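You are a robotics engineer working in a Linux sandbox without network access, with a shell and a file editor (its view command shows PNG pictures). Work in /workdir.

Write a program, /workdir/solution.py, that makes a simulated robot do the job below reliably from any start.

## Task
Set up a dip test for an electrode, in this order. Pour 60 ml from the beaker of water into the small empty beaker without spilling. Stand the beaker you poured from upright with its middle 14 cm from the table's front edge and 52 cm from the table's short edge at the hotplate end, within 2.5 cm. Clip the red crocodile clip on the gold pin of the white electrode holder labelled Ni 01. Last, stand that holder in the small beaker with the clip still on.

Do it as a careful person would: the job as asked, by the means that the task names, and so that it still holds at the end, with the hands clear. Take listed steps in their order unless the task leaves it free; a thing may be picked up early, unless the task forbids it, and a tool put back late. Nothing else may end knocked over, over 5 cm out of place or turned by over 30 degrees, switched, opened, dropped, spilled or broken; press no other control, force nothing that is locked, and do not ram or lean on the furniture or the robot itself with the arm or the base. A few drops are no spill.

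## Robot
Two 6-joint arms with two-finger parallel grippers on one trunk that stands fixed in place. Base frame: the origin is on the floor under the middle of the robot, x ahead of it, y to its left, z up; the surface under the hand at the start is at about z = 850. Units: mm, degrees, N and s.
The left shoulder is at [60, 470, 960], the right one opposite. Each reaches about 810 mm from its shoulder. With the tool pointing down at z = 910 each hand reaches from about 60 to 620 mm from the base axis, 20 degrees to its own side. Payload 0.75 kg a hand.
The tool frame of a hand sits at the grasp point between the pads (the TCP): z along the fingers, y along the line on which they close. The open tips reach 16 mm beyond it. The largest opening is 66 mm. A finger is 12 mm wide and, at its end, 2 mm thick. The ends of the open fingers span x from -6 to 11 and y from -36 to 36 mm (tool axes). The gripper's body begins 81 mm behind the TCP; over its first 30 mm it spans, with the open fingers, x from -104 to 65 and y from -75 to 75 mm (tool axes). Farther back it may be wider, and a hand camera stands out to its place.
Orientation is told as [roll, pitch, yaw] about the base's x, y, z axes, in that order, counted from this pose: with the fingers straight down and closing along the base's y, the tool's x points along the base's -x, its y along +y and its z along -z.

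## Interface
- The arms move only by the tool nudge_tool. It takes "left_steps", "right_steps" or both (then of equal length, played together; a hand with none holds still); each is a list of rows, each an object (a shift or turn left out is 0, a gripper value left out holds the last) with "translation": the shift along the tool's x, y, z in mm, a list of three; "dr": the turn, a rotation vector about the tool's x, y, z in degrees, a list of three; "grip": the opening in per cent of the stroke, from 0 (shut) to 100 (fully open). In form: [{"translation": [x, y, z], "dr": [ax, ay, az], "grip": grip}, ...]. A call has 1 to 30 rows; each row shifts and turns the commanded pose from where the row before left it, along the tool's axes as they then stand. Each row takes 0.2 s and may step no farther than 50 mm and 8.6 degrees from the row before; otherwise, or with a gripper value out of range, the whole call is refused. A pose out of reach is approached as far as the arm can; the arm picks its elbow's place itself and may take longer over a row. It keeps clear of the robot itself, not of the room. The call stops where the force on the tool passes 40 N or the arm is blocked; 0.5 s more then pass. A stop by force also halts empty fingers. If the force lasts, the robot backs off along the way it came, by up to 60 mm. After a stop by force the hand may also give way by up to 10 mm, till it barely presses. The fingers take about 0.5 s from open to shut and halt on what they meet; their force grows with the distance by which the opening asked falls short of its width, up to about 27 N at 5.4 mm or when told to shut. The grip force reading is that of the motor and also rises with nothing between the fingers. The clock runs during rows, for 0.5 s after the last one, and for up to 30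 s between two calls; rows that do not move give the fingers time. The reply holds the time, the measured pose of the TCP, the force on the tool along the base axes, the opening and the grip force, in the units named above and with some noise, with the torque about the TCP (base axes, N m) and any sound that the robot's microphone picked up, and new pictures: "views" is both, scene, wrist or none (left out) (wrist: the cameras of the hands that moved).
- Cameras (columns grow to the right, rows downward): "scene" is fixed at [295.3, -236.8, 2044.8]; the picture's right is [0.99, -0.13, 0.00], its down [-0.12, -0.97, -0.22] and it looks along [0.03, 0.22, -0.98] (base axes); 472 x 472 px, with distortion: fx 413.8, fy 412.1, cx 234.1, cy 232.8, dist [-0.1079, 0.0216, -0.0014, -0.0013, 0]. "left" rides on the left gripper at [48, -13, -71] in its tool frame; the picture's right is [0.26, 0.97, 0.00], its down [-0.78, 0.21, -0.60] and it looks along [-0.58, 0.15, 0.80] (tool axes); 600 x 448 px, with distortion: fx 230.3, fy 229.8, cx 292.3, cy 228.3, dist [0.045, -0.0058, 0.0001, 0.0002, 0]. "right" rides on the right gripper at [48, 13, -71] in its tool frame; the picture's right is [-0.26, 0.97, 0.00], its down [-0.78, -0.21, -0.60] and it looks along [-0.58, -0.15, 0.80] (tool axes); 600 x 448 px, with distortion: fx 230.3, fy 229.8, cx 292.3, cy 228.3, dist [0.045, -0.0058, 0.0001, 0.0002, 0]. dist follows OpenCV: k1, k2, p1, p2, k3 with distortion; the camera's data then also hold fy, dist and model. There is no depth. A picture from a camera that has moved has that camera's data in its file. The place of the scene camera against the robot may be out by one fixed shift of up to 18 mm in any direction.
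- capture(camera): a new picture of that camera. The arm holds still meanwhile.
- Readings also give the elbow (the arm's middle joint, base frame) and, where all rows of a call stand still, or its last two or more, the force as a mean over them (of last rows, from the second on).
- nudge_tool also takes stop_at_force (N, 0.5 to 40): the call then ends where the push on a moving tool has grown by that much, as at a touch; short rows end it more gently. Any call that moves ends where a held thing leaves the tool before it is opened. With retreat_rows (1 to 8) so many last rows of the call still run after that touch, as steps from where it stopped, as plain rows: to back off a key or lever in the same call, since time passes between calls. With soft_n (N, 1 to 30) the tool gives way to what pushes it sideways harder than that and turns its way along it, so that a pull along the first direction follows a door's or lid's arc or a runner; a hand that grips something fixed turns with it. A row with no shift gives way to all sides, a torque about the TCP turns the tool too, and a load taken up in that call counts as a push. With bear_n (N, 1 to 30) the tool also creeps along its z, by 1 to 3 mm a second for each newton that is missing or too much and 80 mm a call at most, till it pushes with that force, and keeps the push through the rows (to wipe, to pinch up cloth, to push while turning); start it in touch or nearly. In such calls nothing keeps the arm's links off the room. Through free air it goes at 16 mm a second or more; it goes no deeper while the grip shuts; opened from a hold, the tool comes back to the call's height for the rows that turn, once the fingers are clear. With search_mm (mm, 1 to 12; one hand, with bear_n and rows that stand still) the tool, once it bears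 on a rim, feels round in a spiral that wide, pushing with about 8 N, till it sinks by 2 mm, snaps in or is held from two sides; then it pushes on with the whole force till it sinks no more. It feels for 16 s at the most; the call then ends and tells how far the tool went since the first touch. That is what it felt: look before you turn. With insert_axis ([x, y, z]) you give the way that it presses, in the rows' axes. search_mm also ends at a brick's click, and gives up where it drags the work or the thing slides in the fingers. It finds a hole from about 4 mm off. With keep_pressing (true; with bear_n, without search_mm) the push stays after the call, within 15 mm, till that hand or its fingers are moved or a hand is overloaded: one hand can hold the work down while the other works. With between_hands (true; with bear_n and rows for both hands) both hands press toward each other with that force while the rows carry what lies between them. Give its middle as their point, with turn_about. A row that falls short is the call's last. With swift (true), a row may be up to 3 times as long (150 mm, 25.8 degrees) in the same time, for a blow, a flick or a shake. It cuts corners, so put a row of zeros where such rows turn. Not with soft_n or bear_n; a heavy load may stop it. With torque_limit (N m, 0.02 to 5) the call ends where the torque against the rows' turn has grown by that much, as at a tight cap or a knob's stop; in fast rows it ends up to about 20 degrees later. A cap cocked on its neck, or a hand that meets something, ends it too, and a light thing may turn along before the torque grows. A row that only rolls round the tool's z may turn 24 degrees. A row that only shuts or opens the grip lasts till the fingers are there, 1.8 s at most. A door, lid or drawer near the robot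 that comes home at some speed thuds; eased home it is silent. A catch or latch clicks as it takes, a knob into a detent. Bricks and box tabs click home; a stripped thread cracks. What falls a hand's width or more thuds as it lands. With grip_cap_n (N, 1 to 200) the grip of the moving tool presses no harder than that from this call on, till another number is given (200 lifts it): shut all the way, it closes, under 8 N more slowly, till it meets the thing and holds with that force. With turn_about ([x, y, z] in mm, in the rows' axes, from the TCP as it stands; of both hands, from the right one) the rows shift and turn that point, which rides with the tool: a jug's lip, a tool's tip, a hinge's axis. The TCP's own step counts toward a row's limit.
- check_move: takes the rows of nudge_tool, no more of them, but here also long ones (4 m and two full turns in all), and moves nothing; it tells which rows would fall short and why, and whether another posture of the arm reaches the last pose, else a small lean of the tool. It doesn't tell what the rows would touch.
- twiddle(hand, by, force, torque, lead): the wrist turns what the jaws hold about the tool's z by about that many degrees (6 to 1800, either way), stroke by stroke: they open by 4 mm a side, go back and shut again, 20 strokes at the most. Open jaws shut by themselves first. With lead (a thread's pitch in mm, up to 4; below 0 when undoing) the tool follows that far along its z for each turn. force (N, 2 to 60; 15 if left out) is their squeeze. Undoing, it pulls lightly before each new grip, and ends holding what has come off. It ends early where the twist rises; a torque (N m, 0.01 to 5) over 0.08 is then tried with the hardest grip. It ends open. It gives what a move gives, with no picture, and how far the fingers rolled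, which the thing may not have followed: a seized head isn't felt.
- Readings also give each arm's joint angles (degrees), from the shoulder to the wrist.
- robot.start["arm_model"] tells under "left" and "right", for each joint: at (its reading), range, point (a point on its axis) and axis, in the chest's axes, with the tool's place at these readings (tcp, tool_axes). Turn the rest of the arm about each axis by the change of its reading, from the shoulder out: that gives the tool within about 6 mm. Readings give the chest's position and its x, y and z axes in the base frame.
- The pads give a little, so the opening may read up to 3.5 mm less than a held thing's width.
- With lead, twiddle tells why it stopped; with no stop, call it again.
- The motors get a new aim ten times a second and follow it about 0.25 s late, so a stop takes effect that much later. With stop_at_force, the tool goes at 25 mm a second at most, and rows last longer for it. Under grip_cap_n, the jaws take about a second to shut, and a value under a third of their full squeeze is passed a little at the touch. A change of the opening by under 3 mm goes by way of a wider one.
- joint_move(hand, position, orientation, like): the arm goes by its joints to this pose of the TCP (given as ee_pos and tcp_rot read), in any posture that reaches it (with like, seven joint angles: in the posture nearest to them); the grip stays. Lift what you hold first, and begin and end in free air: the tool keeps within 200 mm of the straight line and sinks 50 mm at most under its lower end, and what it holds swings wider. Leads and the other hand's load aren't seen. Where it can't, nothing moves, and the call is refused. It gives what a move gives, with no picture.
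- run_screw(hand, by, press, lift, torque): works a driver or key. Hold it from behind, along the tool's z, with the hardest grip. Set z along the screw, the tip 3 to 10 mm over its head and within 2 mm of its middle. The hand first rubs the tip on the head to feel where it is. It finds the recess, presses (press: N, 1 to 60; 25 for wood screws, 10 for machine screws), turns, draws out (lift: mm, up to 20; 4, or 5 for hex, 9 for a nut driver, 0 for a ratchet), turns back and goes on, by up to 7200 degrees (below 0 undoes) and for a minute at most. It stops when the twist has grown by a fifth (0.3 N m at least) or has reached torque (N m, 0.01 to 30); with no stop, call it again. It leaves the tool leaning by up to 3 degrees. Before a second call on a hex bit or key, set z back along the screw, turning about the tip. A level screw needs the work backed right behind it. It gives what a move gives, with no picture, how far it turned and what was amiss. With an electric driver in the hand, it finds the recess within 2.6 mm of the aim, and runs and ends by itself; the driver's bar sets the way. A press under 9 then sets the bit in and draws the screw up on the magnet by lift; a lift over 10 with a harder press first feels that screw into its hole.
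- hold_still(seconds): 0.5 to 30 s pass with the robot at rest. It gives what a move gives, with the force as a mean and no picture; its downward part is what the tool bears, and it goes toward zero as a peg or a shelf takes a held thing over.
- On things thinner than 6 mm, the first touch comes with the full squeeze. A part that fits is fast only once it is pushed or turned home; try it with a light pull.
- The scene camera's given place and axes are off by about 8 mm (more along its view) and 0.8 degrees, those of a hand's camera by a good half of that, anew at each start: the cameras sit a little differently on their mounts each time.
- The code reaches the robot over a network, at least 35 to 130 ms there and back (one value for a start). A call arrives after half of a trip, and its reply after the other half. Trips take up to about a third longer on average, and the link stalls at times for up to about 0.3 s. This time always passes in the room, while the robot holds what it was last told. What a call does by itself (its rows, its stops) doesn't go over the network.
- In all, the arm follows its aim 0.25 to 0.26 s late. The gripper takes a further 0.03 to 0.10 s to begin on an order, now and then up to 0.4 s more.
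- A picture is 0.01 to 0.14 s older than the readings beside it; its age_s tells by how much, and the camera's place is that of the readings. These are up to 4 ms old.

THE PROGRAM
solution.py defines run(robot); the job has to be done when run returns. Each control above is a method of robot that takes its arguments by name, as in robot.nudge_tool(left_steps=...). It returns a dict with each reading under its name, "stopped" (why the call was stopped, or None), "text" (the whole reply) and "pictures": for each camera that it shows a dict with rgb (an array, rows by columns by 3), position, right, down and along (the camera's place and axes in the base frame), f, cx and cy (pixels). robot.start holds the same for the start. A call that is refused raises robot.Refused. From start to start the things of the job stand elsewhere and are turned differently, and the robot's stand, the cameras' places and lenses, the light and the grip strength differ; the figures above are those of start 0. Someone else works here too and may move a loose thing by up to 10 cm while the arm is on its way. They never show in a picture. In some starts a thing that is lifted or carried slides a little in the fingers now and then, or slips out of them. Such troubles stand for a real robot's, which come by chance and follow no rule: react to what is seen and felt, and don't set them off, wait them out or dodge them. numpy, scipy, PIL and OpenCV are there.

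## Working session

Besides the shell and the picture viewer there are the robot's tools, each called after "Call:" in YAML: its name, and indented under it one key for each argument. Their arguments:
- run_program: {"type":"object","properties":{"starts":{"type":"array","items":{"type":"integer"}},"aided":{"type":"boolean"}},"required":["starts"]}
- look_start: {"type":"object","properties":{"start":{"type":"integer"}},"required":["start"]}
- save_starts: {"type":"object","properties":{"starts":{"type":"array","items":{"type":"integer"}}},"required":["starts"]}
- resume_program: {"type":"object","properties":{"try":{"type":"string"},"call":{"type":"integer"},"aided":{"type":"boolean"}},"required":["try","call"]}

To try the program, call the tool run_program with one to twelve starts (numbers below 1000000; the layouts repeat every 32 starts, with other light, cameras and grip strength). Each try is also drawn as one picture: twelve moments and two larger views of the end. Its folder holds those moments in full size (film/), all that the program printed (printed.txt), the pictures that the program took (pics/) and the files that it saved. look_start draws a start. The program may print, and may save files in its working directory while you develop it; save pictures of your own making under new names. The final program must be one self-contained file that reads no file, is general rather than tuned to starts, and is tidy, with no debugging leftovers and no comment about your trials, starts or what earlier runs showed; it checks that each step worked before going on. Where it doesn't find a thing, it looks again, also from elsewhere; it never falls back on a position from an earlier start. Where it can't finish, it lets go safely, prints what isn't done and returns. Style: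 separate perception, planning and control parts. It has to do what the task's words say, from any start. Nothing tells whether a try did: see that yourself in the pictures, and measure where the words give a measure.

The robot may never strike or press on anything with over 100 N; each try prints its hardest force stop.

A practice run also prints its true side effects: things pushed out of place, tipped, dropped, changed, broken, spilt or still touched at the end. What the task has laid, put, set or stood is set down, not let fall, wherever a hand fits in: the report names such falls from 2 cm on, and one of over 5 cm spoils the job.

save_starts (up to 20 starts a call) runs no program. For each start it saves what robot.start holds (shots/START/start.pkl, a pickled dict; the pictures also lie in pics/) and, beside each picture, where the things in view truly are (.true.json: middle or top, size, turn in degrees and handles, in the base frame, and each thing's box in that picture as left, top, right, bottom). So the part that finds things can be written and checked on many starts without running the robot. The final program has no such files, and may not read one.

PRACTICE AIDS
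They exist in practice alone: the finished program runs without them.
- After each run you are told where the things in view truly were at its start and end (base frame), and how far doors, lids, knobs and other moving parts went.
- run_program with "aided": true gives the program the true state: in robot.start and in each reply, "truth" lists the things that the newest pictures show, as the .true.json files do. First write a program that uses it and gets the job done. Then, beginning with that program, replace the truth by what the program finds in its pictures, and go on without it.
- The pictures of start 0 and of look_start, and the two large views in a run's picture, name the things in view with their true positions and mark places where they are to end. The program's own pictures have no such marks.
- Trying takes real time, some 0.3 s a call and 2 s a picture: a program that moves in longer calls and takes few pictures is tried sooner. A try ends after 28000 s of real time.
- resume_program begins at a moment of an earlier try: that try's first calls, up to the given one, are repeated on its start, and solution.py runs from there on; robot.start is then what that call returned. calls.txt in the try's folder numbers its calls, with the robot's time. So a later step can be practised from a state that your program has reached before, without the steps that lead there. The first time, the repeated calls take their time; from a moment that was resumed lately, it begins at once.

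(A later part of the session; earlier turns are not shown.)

```bash
cd /workdir && cat parts/75_water.py parts/80_run.py
```

```text
# ---- the work with the water

def required(plan, what):
    if plan is None:
        raise Failure(f"there is no free way to {what}")
    return plan


class WaterWork:
    """The left hand pours and stands the beaker; the right hand watches the small beaker."""

    DOSE, TOLERANCE = 60.0, 4.0
    FROM_FRONT, FROM_SIDE = 140.0, 520.0
    ANY_SPOUT = range(-180, 180, 15)

    def __init__(self, bench):
        self.bench, self.arm, self.watcher = bench, bench.left, bench.right
        self.poured = 0.0
        self.hold = self.pouring = None

    @property
    def goal(self):
        return at_height((self.bench.front + self.FROM_FRONT, self.bench.side - self.FROM_SIDE), 0)

    def space(self):
        return self.bench.space(self.arm)

    def locate_beakers(self):
        self.bench.rest(self.watcher)
        small = self.bench.locate(self.arm, SMALL_BEAKER)
        return self.bench.locate(self.arm, WATER_BEAKER), small

    def pour(self):
        for _ in range(4):
            water, small = self.locate_beakers()
            if self.poured:
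                self.poured = small.ml
            if self.poured > self.DOSE - self.TOLERANCE:
                return
            tilts = gush_tilts(water.ml, self.DOSE - self.poured)
            plan = plan_pour(self.space(), self.arm.q, water, small, tilts)
            if plan:
                break
            self.shift(*required(plan_turn(self.space(), self.arm.q, water, small, self.goal, tilts), "turn the beaker's spout"))
        route, pour, postures = required(plan, "pour")
        self.pick_up(route, pour.held, postures)
        self.tip(self.carry_to_pour(tilts), water.ml)

    def stand(self):
        if self.arm.holds():
            self.set_down(places_around(self.goal, self.bench.watched_small(self.watcher)), self.ANY_SPOUT)
        for _ in range(3):
            self.bench.rest(self.watcher)
            if norm(self.bench.locate(self.arm, WATER_BEAKER).foot - self.goal) < 19:
                return
            water, small = self.locate_beakers()
            move = plan_move(self.space(), self.arm.q, water, places_around(self.goal, small), self.ANY_SPOUT)
            self.shift(*required(move, "move the beaker to its place"))
        raise Failure("the beaker doesn't stand at its place")

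    def shift(self, route, held, place, spout):
        """Pick the beaker up and stand it anew."""
        self.pick_up(route, held, self.approach_postures(hand_at(held, place, spout)))
        self.set_down([place], spout + np.array([0, -10, 10, -20, 20]))

    def approach_postures(self, grasp):
        return [q for pose in sampled(side_approach(grasp), 30.0) for q in self.arm.calibration.postures(pose)]

    def pick_up(self, route, held, later_postures):
        """Take the beaker from the side and lift it a little. It is carried by the planned hold and poured by the measured one."""
        arm, water = self.arm, self.bench.things[WATER_BEAKER]
        grasp = water.pose @ held.inverse()
        arm.swing(route)
        self.bench.check_small(self.bench.watch(self.watcher, self.approach_postures(grasp) + later_postures))
        self.offset_of(water)
        _, behind, _ = side_approach(grasp)
        arm.move(behind, speed=70)
        near = behind.toward(grasp, 0.4).shifted(self.offset_of(water))
        arm.move(near, speed=25)
        offset = self.offset_of(water)
        arm.settle(behind.toward(grasp, 0.4).shifted(offset), 0.8)
        arm.move(grasp.shifted(offset), speed=25)
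        arm.grasp(WATER_BEAKER, water.pose.shifted(offset), (55.0, 64.0))
        self.hold, arm.held = arm.held.shifted(-arm.held.pos * [0, 1, 0]), held
        lifted = arm.pose.shifted(CARRY_HEIGHT * UP)
        arm.move(lifted, speed=25)
        arm.settle(lifted, 2.0)

    def offset_of(self, water):
        """How far to the side of its known place the approaching hand sees the beaker, or else the watching one."""
        for arm in (self.arm, self.watcher):
            seen = water.refitted([arm.look()], 7.0)
            if seen.score > 0.15 and norm(seen.foot - water.foot) < 9:
                across = self.arm.pose.rot[:, 1] * [1, 1, 0]
                return (seen.foot - water.foot) @ across * across
        raise Failure("the beaker of water isn't where it was")

    def check_hold(self):
        """Follow a small slide of the beaker in the fingers; after a large one it has to be taken anew."""
        views = [self.arm.look(), self.watcher.look()]
        self.hold, score = hold_seen(views, WATER_BEAKER, self.arm.pose, self.hold, 1.5, 5.0)
        slide, turn = self.hold.gap(self.arm.held)
        if score < 0.19 or slide > 14 or turn > 12 or not self.arm.holds():
            raise Failure("the beaker has slipped in the fingers")

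    def carry_to_pour(self, tilts):
        """Bring the beaker to the start of a pour beside the small one."""
        self.check_hold()
        small = self.bench.watched_small(self.watcher)
        for _ in range(3):
            pour, way = required(plan_pour_from_hand(self.space(), self.arm.q, self.arm.held, small, tilts), "pour")
            self.arm.swing(way, speed=70, turn_speed=20)
            small = self.bench.watched_small(self.watcher)
            if small is pour.small:
                return pour
        raise Failure("the small beaker doesn't stay in its place")

    @property
    def tilt(self):
        """How far the held beaker leans toward the small one."""
        axis = (self.arm.pose @ self.pouring.held).rot[:, 2]
        return math.degrees(math.atan2(axis @ heading(self.pouring.direction), axis[2]))

    def follow_hold(self):
        """Keep the lip in its place if the beaker has slid."""
        self.check_hold()
        if self.hold is not self.pouring.held:
            self.pouring = replace(self.pouring, held=self.hold)
            self.arm.move(self.pouring.pose(self.tilt), speed=15, turn_speed=8)

    def tip(self, pour, ml):
        """Pour in gushes until the small beaker shows the dose."""
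        arm, self.pouring = self.arm, pour
        self.follow_hold()
        arm.move(*self.pouring.poses(self.tilt, pour.ready_tilt)[1:], speed=40, turn_speed=13)
        for _ in range(3):
            self.follow_hold()
            arm.settle(self.pouring.pose(pour.ready_tilt), 1.5, 0.7)
            self.bench.check_small(self.watcher.look())
            dose, self.poured = self.DOSE - self.poured, self.DOSE
            arm.trace(self.pouring.gush(gush_tilts(ml, dose)[1]))
            ml, self.poured = ml - dose, self.level_near(self.DOSE)
            if self.poured > self.DOSE - self.TOLERANCE:
                self.right_beaker()
                return
        raise Failure("too little water has flowed")

    def level_near(self, expected):
        """Millilitres in the small beaker as the watching hand sees them."""
        views = [self.watcher.look(), self.watcher.look()]
        self.bench.check_small(views[-1])
        level = water_in(views, self.pouring.small)
        if abs(level - expected) > 22:
            raise Failure("the level in the small beaker can't be read from there")
        return level

    def right_beaker(self):
        """Bring the tilted beaker upright again."""
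        self.arm.move(*[pose.shifted(5 * UP) for pose in self.pouring.poses(self.tilt, 0)[1:]], speed=70, turn_speed=25)
        self.pouring = None

    def set_down(self, places, spouts):
        way, _, _ = required(plan_standing(self.space(), self.arm.q, self.arm.held, places, spouts), "stand the beaker")
        self.arm.swing(way, speed=70, turn_speed=20)
        self.let_go()

    def let_go(self):
        """Lower the beaker until it stands, open the fingers and back off below its flared rim."""
        arm = self.arm
        if arm.holds():
            arm.touch_down((arm.pose @ arm.held).pos[2] - TABLE_Z + 16)
        beaker = arm.pose @ arm.held
        self.bench.things[WATER_BEAKER] = Beaker(WATER_BEAKER, at_height(beaker.pos, 0), azimuth_of(beaker.rot[:, 0]))
        arm.release(STROKE)
        low = replace(arm.pose, pos=at_height(arm.pose.pos, min(arm.pose.pos[2] - TABLE_Z + 1, 50)))
        arm.move(low, side_approach(low)[1], speed=25)
        self.bench.withdraw(arm)

    def put_down(self):
        """After a failure, stand the beaker where it is, or as near as there is room."""
        arm = self.arm
        if self.pouring:
            self.right_beaker()
        if arm.holds():
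            self.bench.small_stays(self.watcher.look())
            small, beaker = self.bench.things[SMALL_BEAKER], arm.pose @ arm.held
            place, spout = at_height(beaker.pos, 0), azimuth_of(beaker.rot[:, 0])
            plan = plan_standing(self.space(), arm.q, arm.held, places_around(place, small, (20, 45)), self.ANY_SPOUT)
            if plan and not standing_way(self.space(), arm.q, arm.held, place, spout):
                arm.swing(plan[0], speed=70, turn_speed=20)
        if arm.load:
            self.let_go()


# ---- the job

TRIES = 6


def clear_hands(bench, works):
    """Set down whatever the hands hold and raise them. Returns whether both are empty."""
    for work in works:
        for _ in range(3):
            try:
                work.put_down()
                bench.withdraw(work.arm)
                break
            except Failure as failure:
                print(f"While letting go: {failure}.")
    return all(work.arm.load is None for work in works)


def attempt(name, step, bench, works):
    """Do a step, beginning it anew with empty hands after each failure. Returns whether it was done."""
    for _ in range(TRIES):
        try:
            step()
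            return True
        except Failure as failure:
            print(f"Could not {name}: {failure}.")
            if not clear_hands(bench, works):
                break
    return False


def run(robot):
    bench = Bench(robot)
    works = water, electrode = WaterWork(bench), ElectrodeWork(bench)
    steps = [("survey the table", bench.survey),
             ("pour 60 ml into the small beaker", water.pour),
             ("stand the beaker at its place", water.stand),
             ("clip the red clip on the holder's pin", electrode.clip_on),
             ("stand the holder in the small beaker", electrode.dip),
             ("see that the beaker is still at its place", water.stand),
             ("take the hands back", bench.rest_both)]
    for index, (name, step) in enumerate(steps):
        if not attempt(name, step, bench, works):
            print("Not done: " + "; ".join(name for name, _ in steps[index:]) + ".")
            return
    print("The dip test is set up.")
```

```bash
cd /workdir && cat parts/77_electrode.py parts/55_moves.py
```

```text
# ---- the work with the electrode

class ElectrodeWork:
    """The right hand clips the lead on and stands the holder; the left hand watches the small beaker."""

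    CLIP_WIDTHS, HOLDER_WIDTHS = (15.0, 27.0), (6.0, 17.0)

    def __init__(self, bench):
        self.bench, self.arm, self.watcher = bench, bench.right, bench.left
        self.grasped_at, self.way_back = None, []
        self.clipped = False

    def space(self):
        return self.bench.space(self.arm, CLIP_OPENING)

    def locate_holder(self):
        """Find the lying holder and see whether the clip is on its pin. Returns its pose."""
        self.arm.grip(STROKE)
        holder = self.bench.locate(self.arm, HOLDER).pose
        view = self.bench.look_at(self.arm, holder.apply([PIN_TIP - 10, 0, 0]), (145, 180, 220))
        self.clipped = is_clipped([view], holder)
        return holder

    def clip_on(self):
        arm, bench = self.arm, self.bench
        bench.rest(arm)
        bench.watch(self.watcher)
        for _ in range(3):
            holder = self.locate_holder()
            if self.clipped:
                return
            clip = bench.locate(arm, CLIP)
            small, space = bench.watched_small(self.watcher), self.space()

            def plan_at(place):
                return plan_holder(space, arm.q, place, small) and plan_clipping(space, arm.q, clip.pose, place)

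            plan = plan_at(holder)
            if plan:
                break
            self.draw_holder(*required(plan_room(space, arm.q, holder, clip.pose, small, plan_at), "make room for the clip"))
        route, lean = required(plan, "take the clip to the pin")
        arm.swing(route)
        self.pick_up(CLIP, lambda pose: clip_grasp(pose, lean), CLIP_OPENING, self.CLIP_WIDTHS)
        self.push_on()
        self.let_go(CLIP_OPENING)
        self.locate_holder()
        if not self.clipped:
            raise Failure("the clip isn't on the pin")

    def pick_up(self, kind, grasp_of, opening, widths):
        """Come down on a lying thing, aiming anew on the way, and shut the fingers on it."""
        arm, thing = self.arm, self.bench.things[kind]
        arm.grip(opening)
        self.bench.check_small(self.watcher.look())
        for height, reach in ((45.0, 5.0), (14.0, 3.0)):
            thing = self.seen_again(thing, reach)
            arm.move(grasp_of(thing.pose).shifted(height * UP), speed=50)
        thing = self.seen_again(thing, 2.0)
        self.grasped_at = grasp_of(thing.pose)
        arm.settle(self.grasped_at.shifted(14 * UP), 0.7)
        arm.move(self.grasped_at, speed=20)
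        arm.settle(self.grasped_at, 0.8, tries=3)
        arm.grasp(kind, thing.pose, widths)

    def seen_again(self, thing, reach, view=None):
        thing = thing.refitted([view or self.arm.look()], reach)
        if thing.score < 0.2:
            raise Failure(f"the {thing.kind.name} isn't where it was")
        self.bench.things[thing.kind] = thing
        return thing

    def draw_holder(self, route, grasp, end):
        """Draw the lying holder along the table."""
        hold = self.bench.things[HOLDER].pose.inverse() @ grasp
        self.arm.swing(route)
        self.pick_up(HOLDER, lambda pose: pose @ hold, HOLDER_OPENING, self.HOLDER_WIDTHS)
        self.arm.move(self.grasped_at.shifted(3 * UP), end.shifted(3 * UP), end, speed=25, turn_speed=20)
        self.let_go(HOLDER_OPENING)

    def let_go(self, opening):
        arm = self.arm
        self.bench.things[arm.load] = Lying(arm.load, arm.load.laid(arm.pose @ arm.held))
        arm.release(opening)
        self.bench.withdraw(arm)

    def aim_clip(self, holder_reach):
        """Measure the clip in the hand and the holder on the table in one picture. Returns the holder's pose."""
        arm = self.arm
        view = arm.look()
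        clip, score = fit_outline([view], CLIP, arm.pose @ arm.held, LYING, 12.0, Pose(arm.pose.pos, np.eye(3)))
        if score < 0.2 or not arm.holds():
            raise Failure("the clip has slipped in the fingers")
        arm.held = arm.pose.inverse() @ clip
        CLIP.hide(view, clip)
        return self.seen_again(self.bench.things[HOLDER], holder_reach, view).pose

    def push_on(self):
        """Take the clip to the pin and push it on until it snaps. Short steps one way keep the joints' play taken up."""
        arm = self.arm
        low = replace(touching(self.space()), hand=hand_points(CLIP_OPENING - 8))
        ready = before_pin(self.bench.things[HOLDER].pose, arm.held, PIN_GAP)
        arm.swing(required(low_way(low, arm.q, ready.shifted(8 * UP), 14.0), "take the clip to the pin"), speed=60, turn_speed=25)
        for aside, first_reach in ((0.0, 6.0), (0.9, 15.0), (-0.9, 15.0)):
            for gap, reach in ((PIN_GAP, first_reach), (PIN_GAP - 3, 3.0), (PIN_GAP - 6, 2.0)):
                holder = self.aim_clip(reach)
                holder = holder.shifted(aside * holder.rot[:, 1])
                arm.move(before_pin(holder, arm.held, gap), speed=15, turn_speed=15)
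            arm.heard = ""
            for gap in np.arange(PIN_GAP - 9, -17.0, -3.0):
                arm.move(before_pin(holder, arm.held, gap), speed=8)
                if "snap" in arm.heard:
                    return
            arm.move(before_pin(holder, arm.held, PIN_GAP + 2), speed=12)
        raise Failure("the clip doesn't take on the pin")

    def dip(self):
        arm, bench = self.arm, self.bench
        if bench.floor == Bench.OVER_HOLDER and self.holder_stands():
            return
        if not self.clipped:
            self.clip_on()
        for _ in range(3):
            holder, small, space = bench.things[HOLDER].pose, bench.watched_small(self.watcher), self.space()

            def plan_at(place):
                return plan_holder(space, arm.q, place, small)

            plan = plan_at(holder)
            if plan:
                break
            self.draw_holder(*required(plan_room(space, arm.q, holder, None, small, plan_at), "make room for the holder"))
            self.locate_holder()
        route, lean, azimuth, postures = required(plan, "take the holder to the small beaker")
        arm.swing(route)
        bench.watch(self.watcher, postures, azimuth + 60)
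        self.pick_up(HOLDER, lambda pose: holder_grasp(pose, lean), HOLDER_OPENING, self.HOLDER_WIDTHS)
        arm.held = arm.held.shifted(-arm.held.pos * [0, 1, 0])
        arm.move(arm.pose.shifted(HOVER * UP), speed=50)
        self.stand_in(self.carry_to_beaker())
        if not self.holder_stands():
            raise Failure("the holder doesn't stand in the small beaker with the clip on")

    def carry_to_beaker(self):
        """Bring the holder upright over the small beaker and measure how it hangs. Returns the poses of the dip."""
        arm, small = self.arm, self.bench.things[SMALL_BEAKER]
        route, azimuth, tilt = required(plan_dip(self.space(), arm.q, arm.held, small), "stand the holder")
        self.way_back, self.bench.floor = [arm.q], Bench.OVER_HOLDER
        arm.swing(route, speed=90, turn_speed=25)
        self.way_back = route[::-1] + self.way_back
        views = [arm.look(), self.watcher.look()]
        self.bench.check_small(views[1])
        held, score = hold_seen(views, HOLDER, arm.pose, arm.held, 1.0, 9.0)
        if score < 0.12 or not arm.holds():
            raise Failure("the holder has slipped in the fingers")
        arm.held = held
        return dip_poses(held, small, azimuth, tilt)

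    def stand_in(self, poses):
        arm = self.arm
        over, down, away = poses
        arm.move(over, speed=30, turn_speed=15)
        arm.move(down.shifted(10 * UP), speed=30)
        arm.settle(down.shifted(10 * UP))
        arm.move(down, speed=10)
        arm.release(22.0, HOLDER_OPENING)
        self.way_back = []
        arm.move(away, speed=30)
        self.bench.withdraw(arm)

    def holder_stands(self):
        """Whether both hands see the holder standing in the small beaker with the clip on its pin."""
        bench, small = self.bench, self.bench.things[SMALL_BEAKER]
        self.arm.grip(STROKE)
        views = [bench.look_at(self.arm, small.top, (220, 260, 300), 45.0, -90.0), self.watcher.look()]
        holder, score = holder_in_beaker(views, small)
        if score < 0.1:
            bench.floor = Bench.OVER_BEAKERS
            return False
        if not is_clipped(views, holder):
            raise Failure("the clip isn't on the standing holder's pin")
        return True

    def put_down(self):
        """After a failure, lay down what the hand holds."""
        arm, self.clipped = self.arm, False
        if arm.load and arm.opening > 0.7:
            while self.way_back:
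                arm.swing([self.way_back.pop(0)], speed=60, turn_speed=25)
            if arm.pose.pos[2] > TABLE_Z + 50:
                down = laying_pose(self.space(), arm.q, arm.held, self.grasped_at)
                arm.move(down.shifted(HOVER * UP), down, speed=40)
            else:
                arm.move(replace(arm.pose, pos=at_height(arm.pose.pos, self.grasped_at.pos[2] - TABLE_Z + 0.5)), speed=25)
        if arm.load:
            self.way_back = []
            self.let_go(CLIP_OPENING)


def cheapest(options):
    """The options that can be had, cheapest first; each begins with its cost."""
    return sorted((option for option in options if option[0] < math.inf), key=lambda option: option[0])


def touching(space, gap=6.0):
    """The space for work at the table's top."""
    return replace(space, floor=-6.0, gap=gap)


# ---- handling the beaker of water

CARRY_HEIGHT = 20.0
OUTFLOW_HEIGHT = 82.0
BEAKER_HOLDS = ((38.0, 60.0), (45.0, 67.0))


def beaker_holds():
    """Poses of the beaker in the hand: held low from the side, with its spout more or less aside."""
    return [Pose(height * UP, tool_rotation(-aside, lean)).inverse()
            for height, lean in BEAKER_HOLDS for aside in range(-60, 61, 15)]


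def hand_at(held, foot, spout):
    """The tool's pose that has the held beaker upright at this place."""
    return Pose(foot, rotation(spout * UP)) @ held.inverse()


def side_approach(grasp):
    """Poses that take the open hand from above down behind a beaker and around it."""
    behind = grasp.shifted(-55 * heading(azimuth_of(grasp.rot[:, 2])))
    return [behind.shifted(100 * UP), behind, grasp]


def hand_and_beaker(held):
    return np.vstack([hand_points(2 * WATER_BEAKER.radius), held.apply(WATER_BEAKER.surface())])


def with_beaker(space, held):
    """The space of a hand that carries the beaker."""
    others = [beaker for beaker in space.beakers if beaker.kind is not WATER_BEAKER]
    return replace(space, hand=hand_and_beaker(held), beakers=others, floor=12.0, gap=4.0)


def beaker_pickups(space, start, water, held):
    """Free routes to the approach of a hold, each with the posture once the beaker is lifted."""
    grasp = water.pose @ held.inverse()
    approach = side_approach(grasp)
    beside = replace(with_beaker(space, held), hand=hand_points(STROKE), gap=7.0)
    for route in space.ways_to(start, approach[0]):
        postures = beside.line([*approach, grasp.shifted(CARRY_HEIGHT * UP)], route[-1])
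        if postures:
            yield route, postures[-1]


def upright_way(space, q, held, foot, spout):
    """Postures that carry the beaker upright and low to a place, straight or by a detour, or None."""
    start, end = space.calibration.tool(q), hand_at(held, foot, spout)
    start = start.shifted(max(0.0, end.pos[2] - start.pos[2]) * UP)
    halfway = start.toward(end, 0.5)
    aside = heading(azimuth_of(end.pos - start.pos) + 90)
    return next(filter(None, (space.line([start, halfway.shifted(detour * aside), end], q) for detour in (0, 35, -35, 70, -70))), None)


def staying_at(tilts):
    """How much water can stay in the big beaker at these tilts."""
    bore = WATER_BEAKER.bore
    across = np.linspace(-bore, bore, 101)
    depths = OUTFLOW_HEIGHT - WATER_BEAKER.FLOOR - np.multiply.outer(np.tan(np.radians(tilts)), bore - across)
    return np.maximum(depths, 0) @ (2 * np.sqrt(bore ** 2 - across ** 2)) * (across[1] - across[0]) / 1000


def tilt_leaving(ml):
    """The tilt at which this much water stays in the big beaker."""
    tilts = np.arange(0.0, 85.0, 0.5)
    return float(np.interp(-ml, -staying_at(tilts), tilts))


def gush_tilts(ml, dose):
    """The tilt at which this much water begins to flow, and that at which a gush gives the dose before the rest has drained."""
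    undrained = 6.0 + dose / 9
    return tilt_leaving(ml), tilt_leaving(ml - dose - undrained)


@dataclass
class Pour:
    """A pour over the spout in one direction, with the lip low over the small beaker and short of its middle."""

    small: Beaker
    direction: float
    first_flow: float
    held: Pose

    GAP = 5.0
    SHORT_AT_START, SHORT_AT_END = 8.5, 4.0

    @cached_property
    def outside(self):
        return hand_and_beaker(self.held)

    @property
    def ready_tilt(self):
        return self.first_flow - 8

    def pose(self, tilt, short=SHORT_AT_START):
        ahead = heading(self.direction)
        rot = rotation(tilt * np.cross(UP, ahead)) @ rotation(self.direction * UP)
        back = np.interp(tilt, [0, self.first_flow - 5], [54, short])
        lip = at_height(self.small.foot - back * ahead, self.small.kind.height)
        tool = Pose(lip - rot @ WATER_BEAKER.lip, rot) @ self.held.inverse()
        out, over = self.small.out_and_over(tool.apply(self.outside))
        lift = max((self.GAP - over - 3 * np.maximum(out - self.GAP, 0)).max(), CARRY_HEIGHT - self.small.kind.height - over.min())
        return tool.shifted(lift * UP)

    def poses(self, start, end):
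        return [self.pose(tilt) for tilt in np.linspace(start, end, 2 + int(abs(end - start) / 3))]

    def gush(self, top):
        """Poses, one a row, that tilt the beaker briskly this far and back: a trickle would run down its wall.

        The lip comes forward as the stream weakens and curls back."""
        forth = [self.pose(tilt) for tilt in np.arange(top, self.ready_tilt, -5.5)[::-1]]
        hold = [self.pose(top, short) for short in np.linspace(self.SHORT_AT_START, self.SHORT_AT_END, 5)[1:]]
        back = [self.pose(tilt, self.SHORT_AT_END).shifted(min(5.0, 2.5 * row) * UP)
                for row, tilt in enumerate(np.arange(top - 7, self.ready_tilt - 2, -7.0), 1)]
        return forth + hold + back

    def fall(self, tilt):
        """How far above the small beaker's rim the lip is."""
        return (self.pose(tilt) @ self.held).apply(WATER_BEAKER.lip)[2] - TABLE_Z - self.small.kind.height


def pour_options(space, held, small, tilts):
    """The pours that a hold allows between two tilts, with their costs."""
    for direction in range(-180, 180, 15):
        pour = Pour(small, direction, tilts[0], held)
        cost = space.strain(pour.pose(tilts[1] + 2))
        if cost < math.inf:
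            yield cost + space.strain(pour.pose(0), pour.pose(tilts[0])) + sum(map(pour.fall, tilts)) / 8, pour


def pour_way(space, q, pour, last_tilt):
    """Postures that carry the lifted beaker to a pour's start, and those of the pour itself, or None."""
    space = with_beaker(space, pour.held)
    carry = upright_way(replace(space, gap=8.0), q, pour.held, (pour.pose(0) @ pour.held).pos, pour.direction)
    tipping = carry and replace(space, gap=2.0).line(pour.poses(0, last_tilt + 2), carry[-1])
    return (carry, tipping) if tipping else None


def plan_pour(space, start, water, small, tilts):
    """The best way to pick the beaker up and pour: the route to it, the pour and its postures, or None."""
    options, pickups = [], {}
    for index, held in enumerate(beaker_holds()):
        cost = space.strain(*side_approach(water.pose @ held.inverse()))
        if cost < math.inf:
            pickups[index] = list(beaker_pickups(space, start, water, held))
        if pickups.get(index):
            options += [(cost / 2 + more + abs(wrap(pour.direction - water.spout)) / 90, index, pour)
                        for more, pour in pour_options(space, held, small, tilts)]
    for _, index, pour in cheapest(options)[:40]:
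        for route, lifted in pickups[index]:
            way = pour_way(space, lifted, pour, tilts[1])
            if way:
                return route, pour, way[0] + way[1]
    return None


def plan_pour_from_hand(space, q, held, small, tilts):
    """The best pour for the beaker as it is held, and the postures that carry it to its start, or None."""
    spout = azimuth_of((space.calibration.tool(q) @ held).rot[:, 0])
    options = [(cost + abs(wrap(pour.direction - spout)) / 90, pour) for cost, pour in pour_options(space, held, small, tilts)]
    for _, pour in cheapest(options):
        way = pour_way(space, q, pour, tilts[1])
        if way:
            return pour, way[0]
    return None


def standing_way(space, q, held, place, spout):
    """Postures that carry the beaker over a place where the hand can then let it go, or None."""
    carrying = replace(with_beaker(space, held), gap=8.0)
    way = upright_way(carrying, q, held, at_height(place, CARRY_HEIGHT), spout)
    leaving = side_approach(hand_at(held, place, spout))[::-1]
    return way if way and replace(carrying, hand=hand_points(STROKE)).line(leaving, way[-1]) else None


def plan_standing(space, q, held, places, spouts):
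    """A way to stand the held beaker at the first place that has room: its postures, the place and the spout."""
    spout_now = azimuth_of((space.calibration.tool(q) @ held).rot[:, 0])
    for place in places:
        options = [(space.strain(*side_approach(hand_at(held, place, spout))) + abs(wrap(spout - spout_now)) / 90, spout)
                   for spout in spouts]
        for _, spout in cheapest(options):
            way = standing_way(space, q, held, place, spout)
            if way:
                return way, place, spout
    return None


def plan_move(space, start, water, places, spouts):
    """A way to pick the beaker up and stand it anew: the route to it, the hold, the place and the spout, or None."""
    holds = [Pose(height * UP, tool_rotation(aside, lean)).inverse() for height, lean in BEAKER_HOLDS for aside in range(-180, 180, 15)]
    for _, held in cheapest((space.strain(*side_approach(water.pose @ held.inverse())), held) for held in holds):
        for route, lifted in beaker_pickups(space, start, water, held):
            standing = plan_standing(space, lifted, held, places, spouts)
            if standing:
                return route, held, *standing[1:]
    return None


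def plan_turn(space, start, water, small, goal, tilts):
    """A move of the beaker after which a pour can be planned; failing that, one that brings that nearer."""
    best = azimuth_of(goal - space.calibration.chain.shoulder) - 30
    moves = []
    near_goal = max((goal + 55 * heading(angle) for angle in (30, 90)), key=lambda place: norm(place - small.foot))
    for place in (water.foot, near_goal):
        for spout in best + np.array([0, -45, 45, -75, 75, -105, 105, -135]):
            move = plan_move(space, start, water, [place], [spout])
            turned = replace(water, foot=place, spout=spout)
            if move and plan_pour(replace(space, beakers=[turned, small]), start, turned, small, tilts):
                return move
            moves += [move] if move else []
    return min(moves, key=lambda move: abs(wrap(move[3] - best)), default=None)


def places_around(goal, small, reaches=(8, 16)):
    """The goal and the places near it, first those that leave the small beaker room."""
    places = [goal] + [goal + reach * heading(angle) for reach in reaches for angle in range(0, 360, 60)]
    return sorted(places, key=lambda place: norm(place - goal) + 2 * max(0.0, 85 - norm(place - small.foot)))


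# ---- handling the clip and the holder

CLIP_OPENING, HOLDER_OPENING = 38.0, 32.0
PIN_GAP = 14.0
HOVER = 100.0
HOLDER_HOME = (400.0, -150.0)


def top_grasp(pose, along, lean, turn=0.0, aside=0.0, roll=0.0):
    """The tool over a place along a lying thing, with its fingertips just clear of the table."""
    rot = rotation(roll * pose.rot[:, 0]) @ tool_rotation(azimuth_of(pose.rot[:, 0]) + turn, lean)
    tips = block((-1.5, 9.5), (-HOLDER_OPENING / 2, HOLDER_OPENING / 2), (16,)) @ rot.T
    grasp = Pose(pose.apply([along, 0, 0]) - rot @ [4, 0, 11] + aside, rot)
    return grasp.shifted((TABLE_Z + 1.3 - grasp.pos[2] - tips[:, 2].min()) * UP)


def clip_grasp(clip, lean):
    """The clip's body and lever between the fingers, its jaws in the camera's view."""
    return top_grasp(clip, -31.0, lean, aside=-5.5 * clip.rot[:, 1] * [1, 1, 0])


def holder_grasp(holder, lean):
    """The holder's cap between the fingers, with the hand leaning back over the pin."""
    return top_grasp(holder, 0.0, -lean, turn=180.0)


def top_pickups(space, start, grasp, opening):
    """Free routes to a place above a grasp, each with the posture at the grasp."""
    hover = grasp.shifted(HOVER * UP)
    for route in space.ways_to(start, hover):
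        way = replace(touching(space), hand=hand_points(opening)).line([hover, grasp], route[-1])
        if way:
            yield route, way[-1]


def without_roll(held):
    """A held thing's pose in the hand, turned about its length so that its y axis goes with the hand's."""
    along = held.rot[:, 0]
    up = unit(np.cross(along, [0, -np.sign(along[0]), 0]))
    return Pose(held.pos, np.column_stack([along, np.cross(up, along), up]))


def before_pin(holder, held, distance):
    """The tool's pose that has the held clip in line with the pin, its jaws' tip this far from the pin's."""
    return Pose(holder.apply([PIN_TIP - distance, 0, 0]), holder.rot) @ without_roll(held).inverse()


def low_way(space, q, end, height=22.0):
    """Postures that lift the tool a little, take it over a pose and lower it there, or None."""
    start = space.calibration.tool(q)
    top = max(start.pos[2], end.pos[2] + height) - TABLE_Z
    return space.line([start, replace(start, pos=at_height(start.pos, top)), replace(end, pos=at_height(end.pos, top)), end], q)


def plan_clipping(space, start, clip, holder):
    """A route to the clip from which the hand can take it to the pin and push it on, and the hand's lean, or None."""
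    low = replace(touching(space), hand=hand_points(CLIP_OPENING - 8))
    for _, lean in cheapest((space.strain(clip_grasp(clip, lean).shifted(HOVER * UP)) + abs(lean - 10) / 20, lean) for lean in (10, 20, 30, 0)):
        held = clip_grasp(clip, lean).inverse() @ clip
        ready, pushed = before_pin(holder, held, PIN_GAP), before_pin(holder, held, PIN_TIP - CLIPPED - 4)
        for route, q in top_pickups(space, start, clip_grasp(clip, lean), CLIP_OPENING):
            way = low_way(low, q, ready)
            if way and low.line([ready, pushed, pushed.shifted(HOVER * UP)], way[-1]):
                return route, lean
    return None


def holder_upright(held, tip, azimuth, tilt):
    """The tool's pose, leaning toward the azimuth, that has the held holder's tip here and its top tilted back."""
    rise = math.degrees(math.atan2(held.rot[2, 0], held.rot[0, 0]))
    rot = tool_rotation(azimuth, 90 - rise + tilt)
    return Pose(tip - rot @ held.apply([PLATE_TIP, 0, 0]), rot)


def dip_poses(held, small, azimuth, tilt):
    """The tool with the holder's tip over the small beaker, with it on the bottom, and drawn back afterward."""
    over = holder_upright(held, at_height(small.foot, small.kind.height + 16), azimuth, tilt)
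    down = holder_upright(held, at_height(small.foot + 4 * heading(azimuth), 4.0), azimuth, tilt)
    away = down.shifted(-75 * down.rot[:, 2])
    return over, down, away


def with_holder(space, held):
    """The space of a hand that carries the holder with the clip on it."""
    load = np.vstack([HOLDER.surface(), CLIP.surface() + [CLIPPED, 0, 0]])
    return replace(space, hand=np.vstack([hand_points(15), held.apply(load)]), floor=20.0, gap=10.0)


def plan_dip(space, q, held, small):
    """A way from the lifted holder to the small beaker: the route to its rim, the hand's azimuth and the tilt, or None."""
    options = [(space.strain(*dip_poses(held, small, azimuth, tilt)) + abs(azimuth - 85) / 40 + abs(tilt - 16) / 6, azimuth, tilt)
               for azimuth in range(10, 161, 15) for tilt in (16, 8, 0)]
    beside = replace(touching(space, 4.0), hand=hand_points(HOLDER_OPENING))
    for _, azimuth, tilt in cheapest(options):
        poses = dip_poses(held, small, azimuth, tilt)
        for route in with_holder(space, held).ways_to(q, poses[0]):
            if beside.line(poses, route[-1]):
                return route, azimuth, tilt
    return None


def plan_holder(space, start, holder, small):
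    """A route to the holder from which the hand can stand it in the small beaker, or None.

    With it come the hand's lean, its azimuth at the beaker and the postures that the arm will pass."""
    for lean in (33, 24, 15):
        grasp = holder_grasp(holder, lean)
        held = grasp.inverse() @ holder
        for route, low in top_pickups(space, start, grasp, HOLDER_OPENING):
            dip = plan_dip(space, route[-1], held, small)
            if dip:
                stops = [low, route[-1], *dip[0]]
                stops += [nearest(space.calibration.postures(pose), stops[-1]) for pose in dip_poses(held, small, *dip[1:])]
                return route, lean, dip[1], [q for a, b in zip(stops, stops[1:]) for q in np.linspace(a, b, 4)]
    return None


def laying_pose(space, q, held, grasp):
    """Where to lay the lifted holder down: as near to its grasp as there is room."""
    space, start = touching(with_holder(space, held), 3.0), space.calibration.tool(q)
    places = [grasp.shifted(distance * heading(angle)) for distance in (0, 40, 80) for angle in (-90, -135, 180, 0)]
    return next((down for down in places if space.line([start, down.shifted(HOVER * UP), down], q)), grasp)


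def plan_room(space, start, holder, clip, small, suits):
    """A way to draw and turn the lying holder to a place that suits: the route, the grasp and its end, or None."""
    middle = holder.apply([30, 0, 0])
    away, askew = azimuth_of(middle - small.foot), azimuth_of(holder.rot[:, 0])
    grasps = [top_grasp(holder, along, lean, turn, roll=roll)
              for roll in (0, 12, -12) for along in (30, 0, 60) for lean in (0, 15, -15, 30, -30) for turn in (0, 180)]
    pickups = [(grasp, *pickup) for grasp in grasps if space.strain(grasp.shifted(HOVER * UP)) < math.inf
               for pickup in top_pickups(space, start, grasp, HOLDER_OPENING)]
    shifts = [distance * heading(away + angle) for distance in (30, 50, 70) for angle in (0, -40, 40, -80, 80)]
    shifts += [share * (at_height(HOLDER_HOME, middle[2] - TABLE_Z) - middle) for share in (0.3, 0.6, 1.0)]
    turns = (0.0,) if abs(askew) < 25 else (-askew, -askew / 2, 0.0)
    for moved in [holder.turned(turn * UP, middle).shifted(shift) for shift in shifts for turn in turns]:
        swept = np.vstack([pose.apply(HOLDER.surface()) for pose in sampled([holder, moved], angle=10.0)[1:]])
        if clip is not None and cKDTree(swept).query(clip.apply(CLIP.surface()))[0].min() < 12:
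            continue
        if min(beaker.distance(swept) for beaker in space.beakers) < 0 or not suits(moved):
            continue
        for grasp, route, q in pickups:
            end = moved @ holder.inverse() @ grasp
            if replace(touching(space), hand=hand_points(HOLDER_OPENING)).line([grasp, end, end.shifted(HOVER * UP)], q):
                return route, grasp, end
    return None
```

```bash
cd /workdir && cat dev/t13.py && cat dev/t12.py && ls runs | tail -30 && cat build.sh
```

```text
exec(open('dev/t12.py').read().split("if __name__")[0])
tilts=gush_tilts(150,60); rng=np.random.default_rng(int(sys.argv[1])); MOVE=len(sys.argv)==3
for s in list(range(int(sys.argv[1])%2,32,2))*(3 if MOVE else 1) if len(sys.argv)<4 else [4,13]:
    water,small,goal,e=scene(s); t0=time.time(); txt=''
    holder=HOLDER.lying(e+[66-32.5,-170,0],0); clip=CLIP.lying(e+[146-5.5,-251-1,0],90)
    while MOVE:
        s2=replace(small,foot=small.foot+rng.uniform(50,100)*heading(rng.uniform(0,360))); w2=water
        if rng.random()<.3: s2,w2=small,replace(water,foot=water.foot+rng.uniform(50,100)*heading(rng.uniform(0,360)))
        if norm(s2.foot-w2.foot)>85 and s2.distance(holder.apply(HOLDER.surface()))>15 and s2.distance(clip.apply(CLIP.surface()))>15 and min(s2.foot[0],w2.foot[0])>e[0]-134+50 and norm(s2.foot-goal)>70: small,water=s2,w2; break
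    for k in range(3):
        sp=space(L,[water,small],e,floor=95)
        P=plan_pour(sp,L.q,water,small,tilts)
        if P: break
        T=plan_turn(sp,L.q,water,small,goal,tilts)
        if T is None: txt+=' NOTURN'; break
        txt+=' turn %d->%d moved %d'%(water.spout,T[3],norm(T[2]-water.foot)); water=replace(water,spout=T[3],foot=T[2])
    if P is None: txt+=' NO POUR %s %s'%(water.foot,small.foot)
    else:
        route,pour,way=P; hi=pour.held.inverse(); way=np.array(way)
        q0=nearest(L.calibration.postures(pour.pose(0)),way[-20])
        S=plan_standing(sp,q0,pour.held,places_around(goal,small),range(-180,180,15))
        txt+=' aside %d dir %d stand %s'%(-azimuth_of(hi.rot[:,2]),pour.direction,S and len(S[0]))
    t1=time.time()
    sp=space(R,[replace(water,foot=goal),small],e,floor=85)
    C=plan_clipping(sp,R.q,clip,holder); H=plan_holder(sp,R.q,holder,small); M=''
    if not(C and H):
        M=plan_room(sp,R.q,holder,clip,small,lambda h:plan_clipping(sp,R.q,clip,h) and plan_holder(sp,R.q,h,small)); M='NO ROOM %s'%small.foot if M is None else ('room',(M[2].pos-M[1].pos)[:2],holder.local(M[1].pos))
    if not MOVE or 'NO' in txt+str(M) or 'None' in txt: print(s,'%.1fs'%(t1-t0),txt,'| %.1fs'%(time.time()-t1),(small.foot-holder.pos)[:2],'clip',C and C[1],'holder',H and H[1:3],M)
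import sys; sys.path.insert(0,'dev')
from util import *; from layouts import layouts
load_parts(globals(),'[0-6]'); SH=np.array([12.5,-11.8,0])
class Rb: start=pickle.load(open('shots/0/start.pkl','rb'))
L,R=Arm(Rb,'left'),Arm(Rb,'right')
for a in (L,R): a.calibration.values[12:]=SH
def qat(a,p,az,ln): return nearest(a.calibration.postures(Pose(np.array(p,float),tool_rotation(az,ln))),np.array([0,0,90,0,90,0]))
L.q=qat(L,(300,400,1070),-20,10); R.q=qat(R,(300,-400,1070),20,10)
LAY=layouts()
def scene(s):
    T=LAY[s]; f=lambda n:at_height(np.array(T[n]['centre'])+SH,0); e=np.array(T['optical table front edge']['top'])+SH
    return Beaker(WATER_BEAKER,f('rinse beaker'),T['rinse beaker']['yaw']),Beaker(SMALL_BEAKER,f('small beaker'),T['small beaker']['yaw']),at_height(e+[6,100,0],0),e
def space(a,beakers,e,**k):
    o=L if a is R else R
    return Space(a.calibration,a.outside(),cKDTree(arm_points(o.calibration,o.q,o.outside())),beakers,e[0]-134+470,**k)
if __name__=='__main__':
  tilts=(tilt_leaving(150),tilt_leaving(90)); print(tilts,tilt_leaving(95),tilt_leaving(0))
  for s in range(int(sys.argv[1]),32,2):
    water,small,goal,e=scene(s); t0=time.time(); sp=space(L,[water,small],e,floor=95)
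    P=plan_pour(sp,L.q,water,small,tilts)
    if P is None: print(s,'NO PLAN',water.foot,water.spout,'%.1fs'%(time.time()-t0)); continue
    route,pour,way=P; t1=time.time(); hi=pour.held.inverse(); way=np.array(way)
    q0=nearest(L.calibration.postures(pour.pose(0)),way[-20])
    S=plan_standing(sp,q0,pour.held,places_around(goal,small))
    print(s,'%.1fs'%(t1-t0),'spout',water.spout,'aside %d h %d dir %d'%(-azimuth_of(hi.rot[:,2]),hi.pos[2],pour.direction),'fall',np.array([pour.fall(t) for t in (38,47,57)]),'min q5 %.0f q2 %.0f'%(abs(way[:,4]).min(),way[:,2].min()),'n',len(way),'top %.0f'%max((L.calibration.tool(q)@pour.held).pos[2]-850 for q in way[:-20]),S and (len(S[0]),S[1]-goal,S[2]))
031_start183
031_start185
031_start191
032_start109
032_start152
033_start152
034_start109
034_start127
034_start138
034_start152
034_start164
034_start171
034_start177
034_start180
034_start182
034_start186
034_start189
034_start190
035_start200
035_start201
035_start202
035_start203
035_start204
035_start205
035_start206
035_start207
035_start208
035_start209
035_start210
035_start211
#!/bin/bash
cd /workdir
if [ "$1" = final ]; then cat parts/*.py > solution.py; else cat parts/*.py dev/dev_common.py dev/log.py $@ > solution.py; fi
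python -m py_compile solution.py && wc -l solution.py
```

```bash
cd /workdir && cat runs/035_start208/printed.txt; ls runs/035_start208 runs/035_start208/pics | head -100; tail -30 runs/035_start208/calls.txt | cut -c1-200; cat parts/60_arm.py
```

```text
Could not pour 60 ml into the small beaker: the small beaker didn't stay in its place.
Could not pour 60 ml into the small beaker: the right hand has no place from which to see [509.  70. 921.].
Could not pour 60 ml into the small beaker: the right hand has no place from which to see [509.  70. 921.].
Could not pour 60 ml into the small beaker: the right hand has no place from which to see [509.  70. 921.].
Could not pour 60 ml into the small beaker: the right hand has no place from which to see [509.  70. 921.].
Could not pour 60 ml into the small beaker: the right hand has no place from which to see [509.  70. 921.].
Not done: pour 60 ml into the small beaker; stand the beaker at its place; clip the red clip on the holder's pin; stand the holder in the small beaker; see that the beaker is still at its place; take the hands back.
runs/035_start208:
calls.txt
film
film.png
pics
printed.txt
solution.py

runs/035_start208/pics:
000_left.json
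000_left.png
000_right.json
000_right.png
000_scene.json
000_scene.png
006_left.json
006_left.png
009_left.json
009_left.png
011_left.json
011_left.png
014_left.json
014_left.png
016_left.json
016_left.png
020_right.json
020_right.png
022_right.json
022_right.png
025_right.json
025_right.png
027_right.json
027_right.png
034_left.json
034_left.png
037_left.json
037_left.png
039_left.json
039_left.png
041_left.json
041_left.png
044_left.json
044_left.png
048_left.json
048_left.png
050_left.json
050_left.png
055_left.json
055_left.png
058_left.json
058_left.png
064_left.json
064_left.png
066_left.json
066_left.png
069_left.json
069_left.png
071_left.json
071_left.png
074_left.json
074_left.png
079_left.json
079_left.png
084_left.json
084_left.png
089_left.json
089_left.png
091_left.json
091_left.png
093_left.json
093_left.png
096_left.json
096_left.png
101_left.json
101_left.png
106_left.json
106_left.png
110_left.json
110_left.png
113_left.json
113_left.png
115_left.json
115_left.png
117_left.json
117_left.png
122_left.json
122_left.png
127_left.json
127_left.png
132_left.json
132_left.png
134_left.json
134_left.png
136_left.json
136_left.png
139_left.json
139_left.png
143_left.json
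143_left.png
148_left.json
102 223.0 s capture
103 227.2 s nudge_tool
104 228.2 s joint_move
105 232.2 s nudge_tool
106 232.3 s capture
107 236.1 s nudge_tool
108 236.2 s capture
109 239.0 s nudge_tool
110 239.1 s capture
111 244.5 s nudge_tool
112 244.6 s capture
113 247.8 s nudge_tool
114 249.1 s nudge_tool
115 254.7 s nudge_tool
116 254.8 s capture
117 259.1 s nudge_tool
118 260.2 s joint_move
119 264.6 s nudge_tool
120 264.7 s capture
121 268.9 s nudge_tool
122 270.0 s joint_move
123 273.8 s nudge_tool
124 273.9 s capture
125 277.4 s nudge_tool
126 277.5 s capture
127 280.4 s nudge_tool
128 280.5 s capture
129 286.0 s nudge_tool
130 286.1 s capture
131 289.2 s nudge_tool


# ================================================================== control

class Stopped(Failure):
    """The robot ended a move early."""


class Hidden(Failure):
    """A hand has no place from which to see something."""


class Arm:
    """One arm: moves its tool along true poses, making up for the joints' play and sag."""

    ROW_TIME = 0.2
    PLAY = np.array([[-0.25, 0.25], [0.2, 2.3], [-0.1, 0.8], [-0.35, 0.35], [-0.35, 0.4], [-0.3, 0.3]])

    def __init__(self, robot, side):
        self.robot, self.side = robot, side
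        self.chain = Chain(robot.start, side)
        self.take(robot.start)
        self.first_snapshot = self.q, View(robot.start["pictures"][side])
        self.calibration = Calibration(self.chain, self.reading.inverse() @ self.first_snapshot[1].pose)
        self.play = self.PLAY.copy()
        self.command = self.aim = None
        self.load = self.held = self.widths = None
        self.heard = ""

    # ---- readings

    def order(self, control, **arguments):
        """Call one of the robot's controls and take in its readings."""
        try:
            self.take(control(**arguments))
        except self.robot.Refused as refusal:
            raise Failure(f"the robot refused an order for its {self.side} arm ({refusal})") from refusal

    def take(self, reply):
        self.reply = reply
        self.reading = Pose(np.array(reply[self.side + "_ee_pos"]), from_rpy(reply[self.side + "_tcp_rot"]))
        self.q = self.joints_behind(self.reading)
        self.opening = reply[self.side + "_grip_width"]
        self.force = np.array(reply[self.side + "_wrist_force"])

    def joints_behind(self, reading):
        """The joint readings, refined by the finer reading of the tool's pose."""
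        told = np.array(self.reply[self.side + "_joint angles"])[self.chain.used]
        tool, points, axes = self.chain.links(told)
        jac = np.vstack([np.radians(np.cross(axes, tool.pos - points)).T, 2 * axes.T, np.eye(6)])
        miss = np.concatenate([reading.pos - tool.pos, 2 * rotation_vector(reading.rot @ tool.rot.T), np.zeros(6)])
        return told + np.linalg.lstsq(jac, miss, rcond=None)[0]

    @property
    def pose(self):
        return self.calibration.tool(self.q)

    def outside(self, opening=None):
        """Points on the hand and on what it carries, in the tool frame."""
        hand = hand_points(self.opening if opening is None else opening)
        return hand if self.load is None else np.vstack([hand, self.held.apply(self.load.surface())])

    def snapshot(self):
        """The joint readings and a picture of the hand's camera."""
        return self.q, View(self.robot.capture(camera=self.side)["pictures"][self.side])

    def calibrate(self, snapshots):
        """Calibrate from pictures of the table taken with open fingers. Returns those that could be placed."""
        nominal = self.calibration.nominal_mount
        shift = camera_shift_on_mount([view for _, view in snapshots], nominal)
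        sightings, views = [], []
        for q, view in snapshots:
            view.pose = view.pose.shifted(self.chain.forward(q).rot @ shift)
            view.free = clear_of_fingers(view, nominal.shifted(shift), STROKE)
            camera, view.holes = pose_over_lattice(view)
            if camera is not None:
                sightings.append((q, camera))
                views.append(view)
        if len(views) < 3:
            raise Failure(f"the {self.side} camera doesn't show the table's holes")
        for view, camera in zip(views, self.calibration.begin(shift, sightings)):
            view.pose = camera
        return views

    def look(self):
        """A picture of the hand's camera, placed truly in the table frame; it also corrects the tool's pose."""
        _, view = self.snapshot()
        view.pose = self.pose @ self.calibration.mount()
        view.free = clear_of_fingers(view, self.calibration.mount(), self.opening)
        camera, view.holes = pose_over_lattice(view)
        if camera is not None:
            view.pose = camera
            self.calibration.add(self.q, camera, lasting=self.load is None)
        return view

    # ---- motion

    def jump(self, aim):
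        """Command a posture near the present one by its joints."""
        like = np.zeros(7)
        like[self.chain.used] = aim
        command = self.chain.forward(aim)
        self.order(self.robot.joint_move, hand=self.side, position=command.pos.tolist(),
                   orientation=to_rpy(command.rot).tolist(), like=like.tolist())
        self.command, self.aim = command, aim

    def take_command(self):
        """Command the posture that the arm has, so that later rows start from a known pose."""
        self.jump(self.q - self.play.mean(1))

    def aims_for(self, postures):
        """Joint aims that drag the joints through these postures, and which way each joint last went."""
        held, aim, pushed = self.q, self.aim, np.zeros(6)
        aims = []
        for q in postures:
            way = np.sign(q - held) * (abs(q - held) > [0.03, 0.04, 0.05, 0.12, 0.12, 0.2])
            aim = np.where(way > 0, q - self.play[:, 0], np.where(way < 0, q - self.play[:, 1], aim))
            held, pushed = np.where(way != 0, q, held), np.where(way != 0, way, pushed)
            aims.append(aim)
        return aims, pushed

    def learn_play(self, pushed):
        """Move the ends of each joint's dead band toward the lag that it now shows."""
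        lag = self.q - self.aim
        if abs(lag - self.play.mean(1)).max() > 4:
            return
        for joint, (low, high) in enumerate(self.play):
            if lag[joint] < low - 0.3 or lag[joint] > high + 0.3:
                self.play[joint] += 0.6 * (lag[joint] - np.clip(lag[joint], low, high))
            if pushed[joint]:
                end = 0 if pushed[joint] > 0 else 1
                self.play[joint, end] += 0.5 * (lag[joint] - self.play[joint, end])
        self.play.sort(axis=1)

    def send(self, commands, grip=None):
        """Play these commanded poses, one a row."""
        rows = []
        for command in commands:
            distance, angle = self.command.gap(command)
            count = max(1, math.ceil(distance / 48), math.ceil(angle / 8.4))
            start = self.command
            for index in range(count):
                step = start.toward(command, (index + 1) / count)
                change = self.command.inverse() @ step
                rows.append({"translation": change.pos.tolist(), "dr": rotation_vector(change.rot).tolist()})
                self.command = step
        if grip is not None:
            rows[0]["grip"] = float(np.clip(100 * grip / STROKE, 0, 100))
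        for first in range(0, len(rows), 30):
            self.order(self.robot.nudge_tool, **{self.side + "_steps": rows[first:first + 30]})
            self.heard += str(self.reply.get("heard") or "")
            reason = self.reply["stopped"] or ("out of reach" in self.reply["text"] and "short of its aim")
            if reason:
                if "now the measured one" in reason:
                    self.command, self.aim = self.reading, self.q
                else:
                    self.take_command()
                raise Stopped(f"the {self.side} arm was {reason}")

    def follow(self, postures):
        """Take the arm through these postures, one a row. Poses don't settle a straight wrist's joints, so there it jumps."""
        aims, pushed = self.aims_for(postures)
        for straight, steps in groupby(zip([self.aim, *aims], aims), lambda step: step[0][4] * step[1][4] < STRAIGHT_WRIST ** 2):
            stretch = [aim for _, aim in steps]
            if straight:
                for aim in reversed(stretch[::-4]):
                    self.jump(aim)
            else:
                self.send([self.chain.forward(aim) for aim in stretch])
                self.aim = nearest(self.chain.inverse(self.command), self.q)
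        self.learn_play(pushed)

    def trace(self, poses):
        """Take the tool through these true poses, one a row."""
        postures = [self.q]
        for pose in poses:
            postures.append(nearest(self.calibration.postures(pose), postures[-1]))
            if postures[-1] is None:
                raise Failure(f"the {self.side} arm can't reach {pose.pos.round()}")
        self.follow(postures[1:])

    def paced(self, durations):
        """For each row, the leg of the way and how far along it, starting and ending gently."""
        times = np.cumsum([0, *np.maximum(durations, 1e-3)])
        count = math.ceil(1.3 * times[-1] / self.ROW_TIME)
        shares = np.arange(1, count + 1) / count
        places = np.interp((shares - 0.3 * np.sin(2 * np.pi * shares) / (2 * np.pi)) * times[-1], times, np.arange(len(times)))
        legs = np.minimum(places.astype(int), len(durations) - 1)
        return zip(legs, places - legs)

    def move(self, *poses, speed=120.0, turn_speed=30.0):
        """Go in straight lines through these poses."""
        stops = [self.pose, *poses]
        durations = [max(distance / speed, angle / turn_speed) for distance, angle in map(Pose.gap, stops, stops[1:])]
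        self.trace([stops[leg].toward(stops[leg + 1], share) for leg, share in self.paced(durations)])

    def swing(self, postures, speed=220.0, turn_speed=40.0):
        """Go by the joints through these postures."""
        stops = [self.q, *postures]
        durations = []
        for start, end in zip(stops, stops[1:]):
            poses = [self.chain.forward(q) for q in np.linspace(start, end, 6)]
            distance, angle = 5 * np.max(list(map(Pose.gap, poses, poses[1:])), axis=0)
            durations.append(max(distance / speed, angle / turn_speed, abs(end - start).max() / 60))
        self.follow([stops[leg] + share * (stops[leg + 1] - stops[leg]) for leg, share in self.paced(durations)])

    def settle(self, pose, within=1.0, angle=1.0, tries=6):
        """Correct the tool's pose until it is this near."""
        for _ in range(tries):
            distance, turn = self.pose.gap(pose)
            if distance < within and turn < angle:
                break
            self.trace([pose])

    def touch_down(self, depth):
        """Go straight down in short steps until the tool no longer follows, by this depth at most; then ease off."""
        start, play = self.pose, self.play.copy()
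        for down in np.arange(4.0, depth, 4.0):
            before = self.pose.pos[2]
            self.trace([start.shifted(-down * UP)])
            self.play = play.copy()
            if before - self.pose.pos[2] < 1.0 and self.pose.pos[2] - start.pos[2] + down > 5.5:
                break
        self.aim = self.q - self.play.mean(1)
        self.send([self.chain.forward(self.aim)])

    def grip(self, opening):
        self.send([self.command], grip=opening)

    def grasp(self, kind, pose, widths):
        """Shut the fingers on a thing at this pose and check by their opening that they have it."""
        opening = self.opening
        self.grip(0)
        self.grip(0)
        if not widths[0] < self.opening < widths[1]:
            self.release(opening)
            raise Failure(f"the {self.side} hand missed the {kind.name}")
        self.load, self.held, self.widths = kind, self.pose.inverse() @ pose, widths

    def holds(self):
        return self.load is not None and self.widths[0] < self.opening < self.widths[1]

    def release(self, *openings):
        self.load = self.held = None
        for opening in openings:
            self.grip(opening)
        self.grip(openings[-1])
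```

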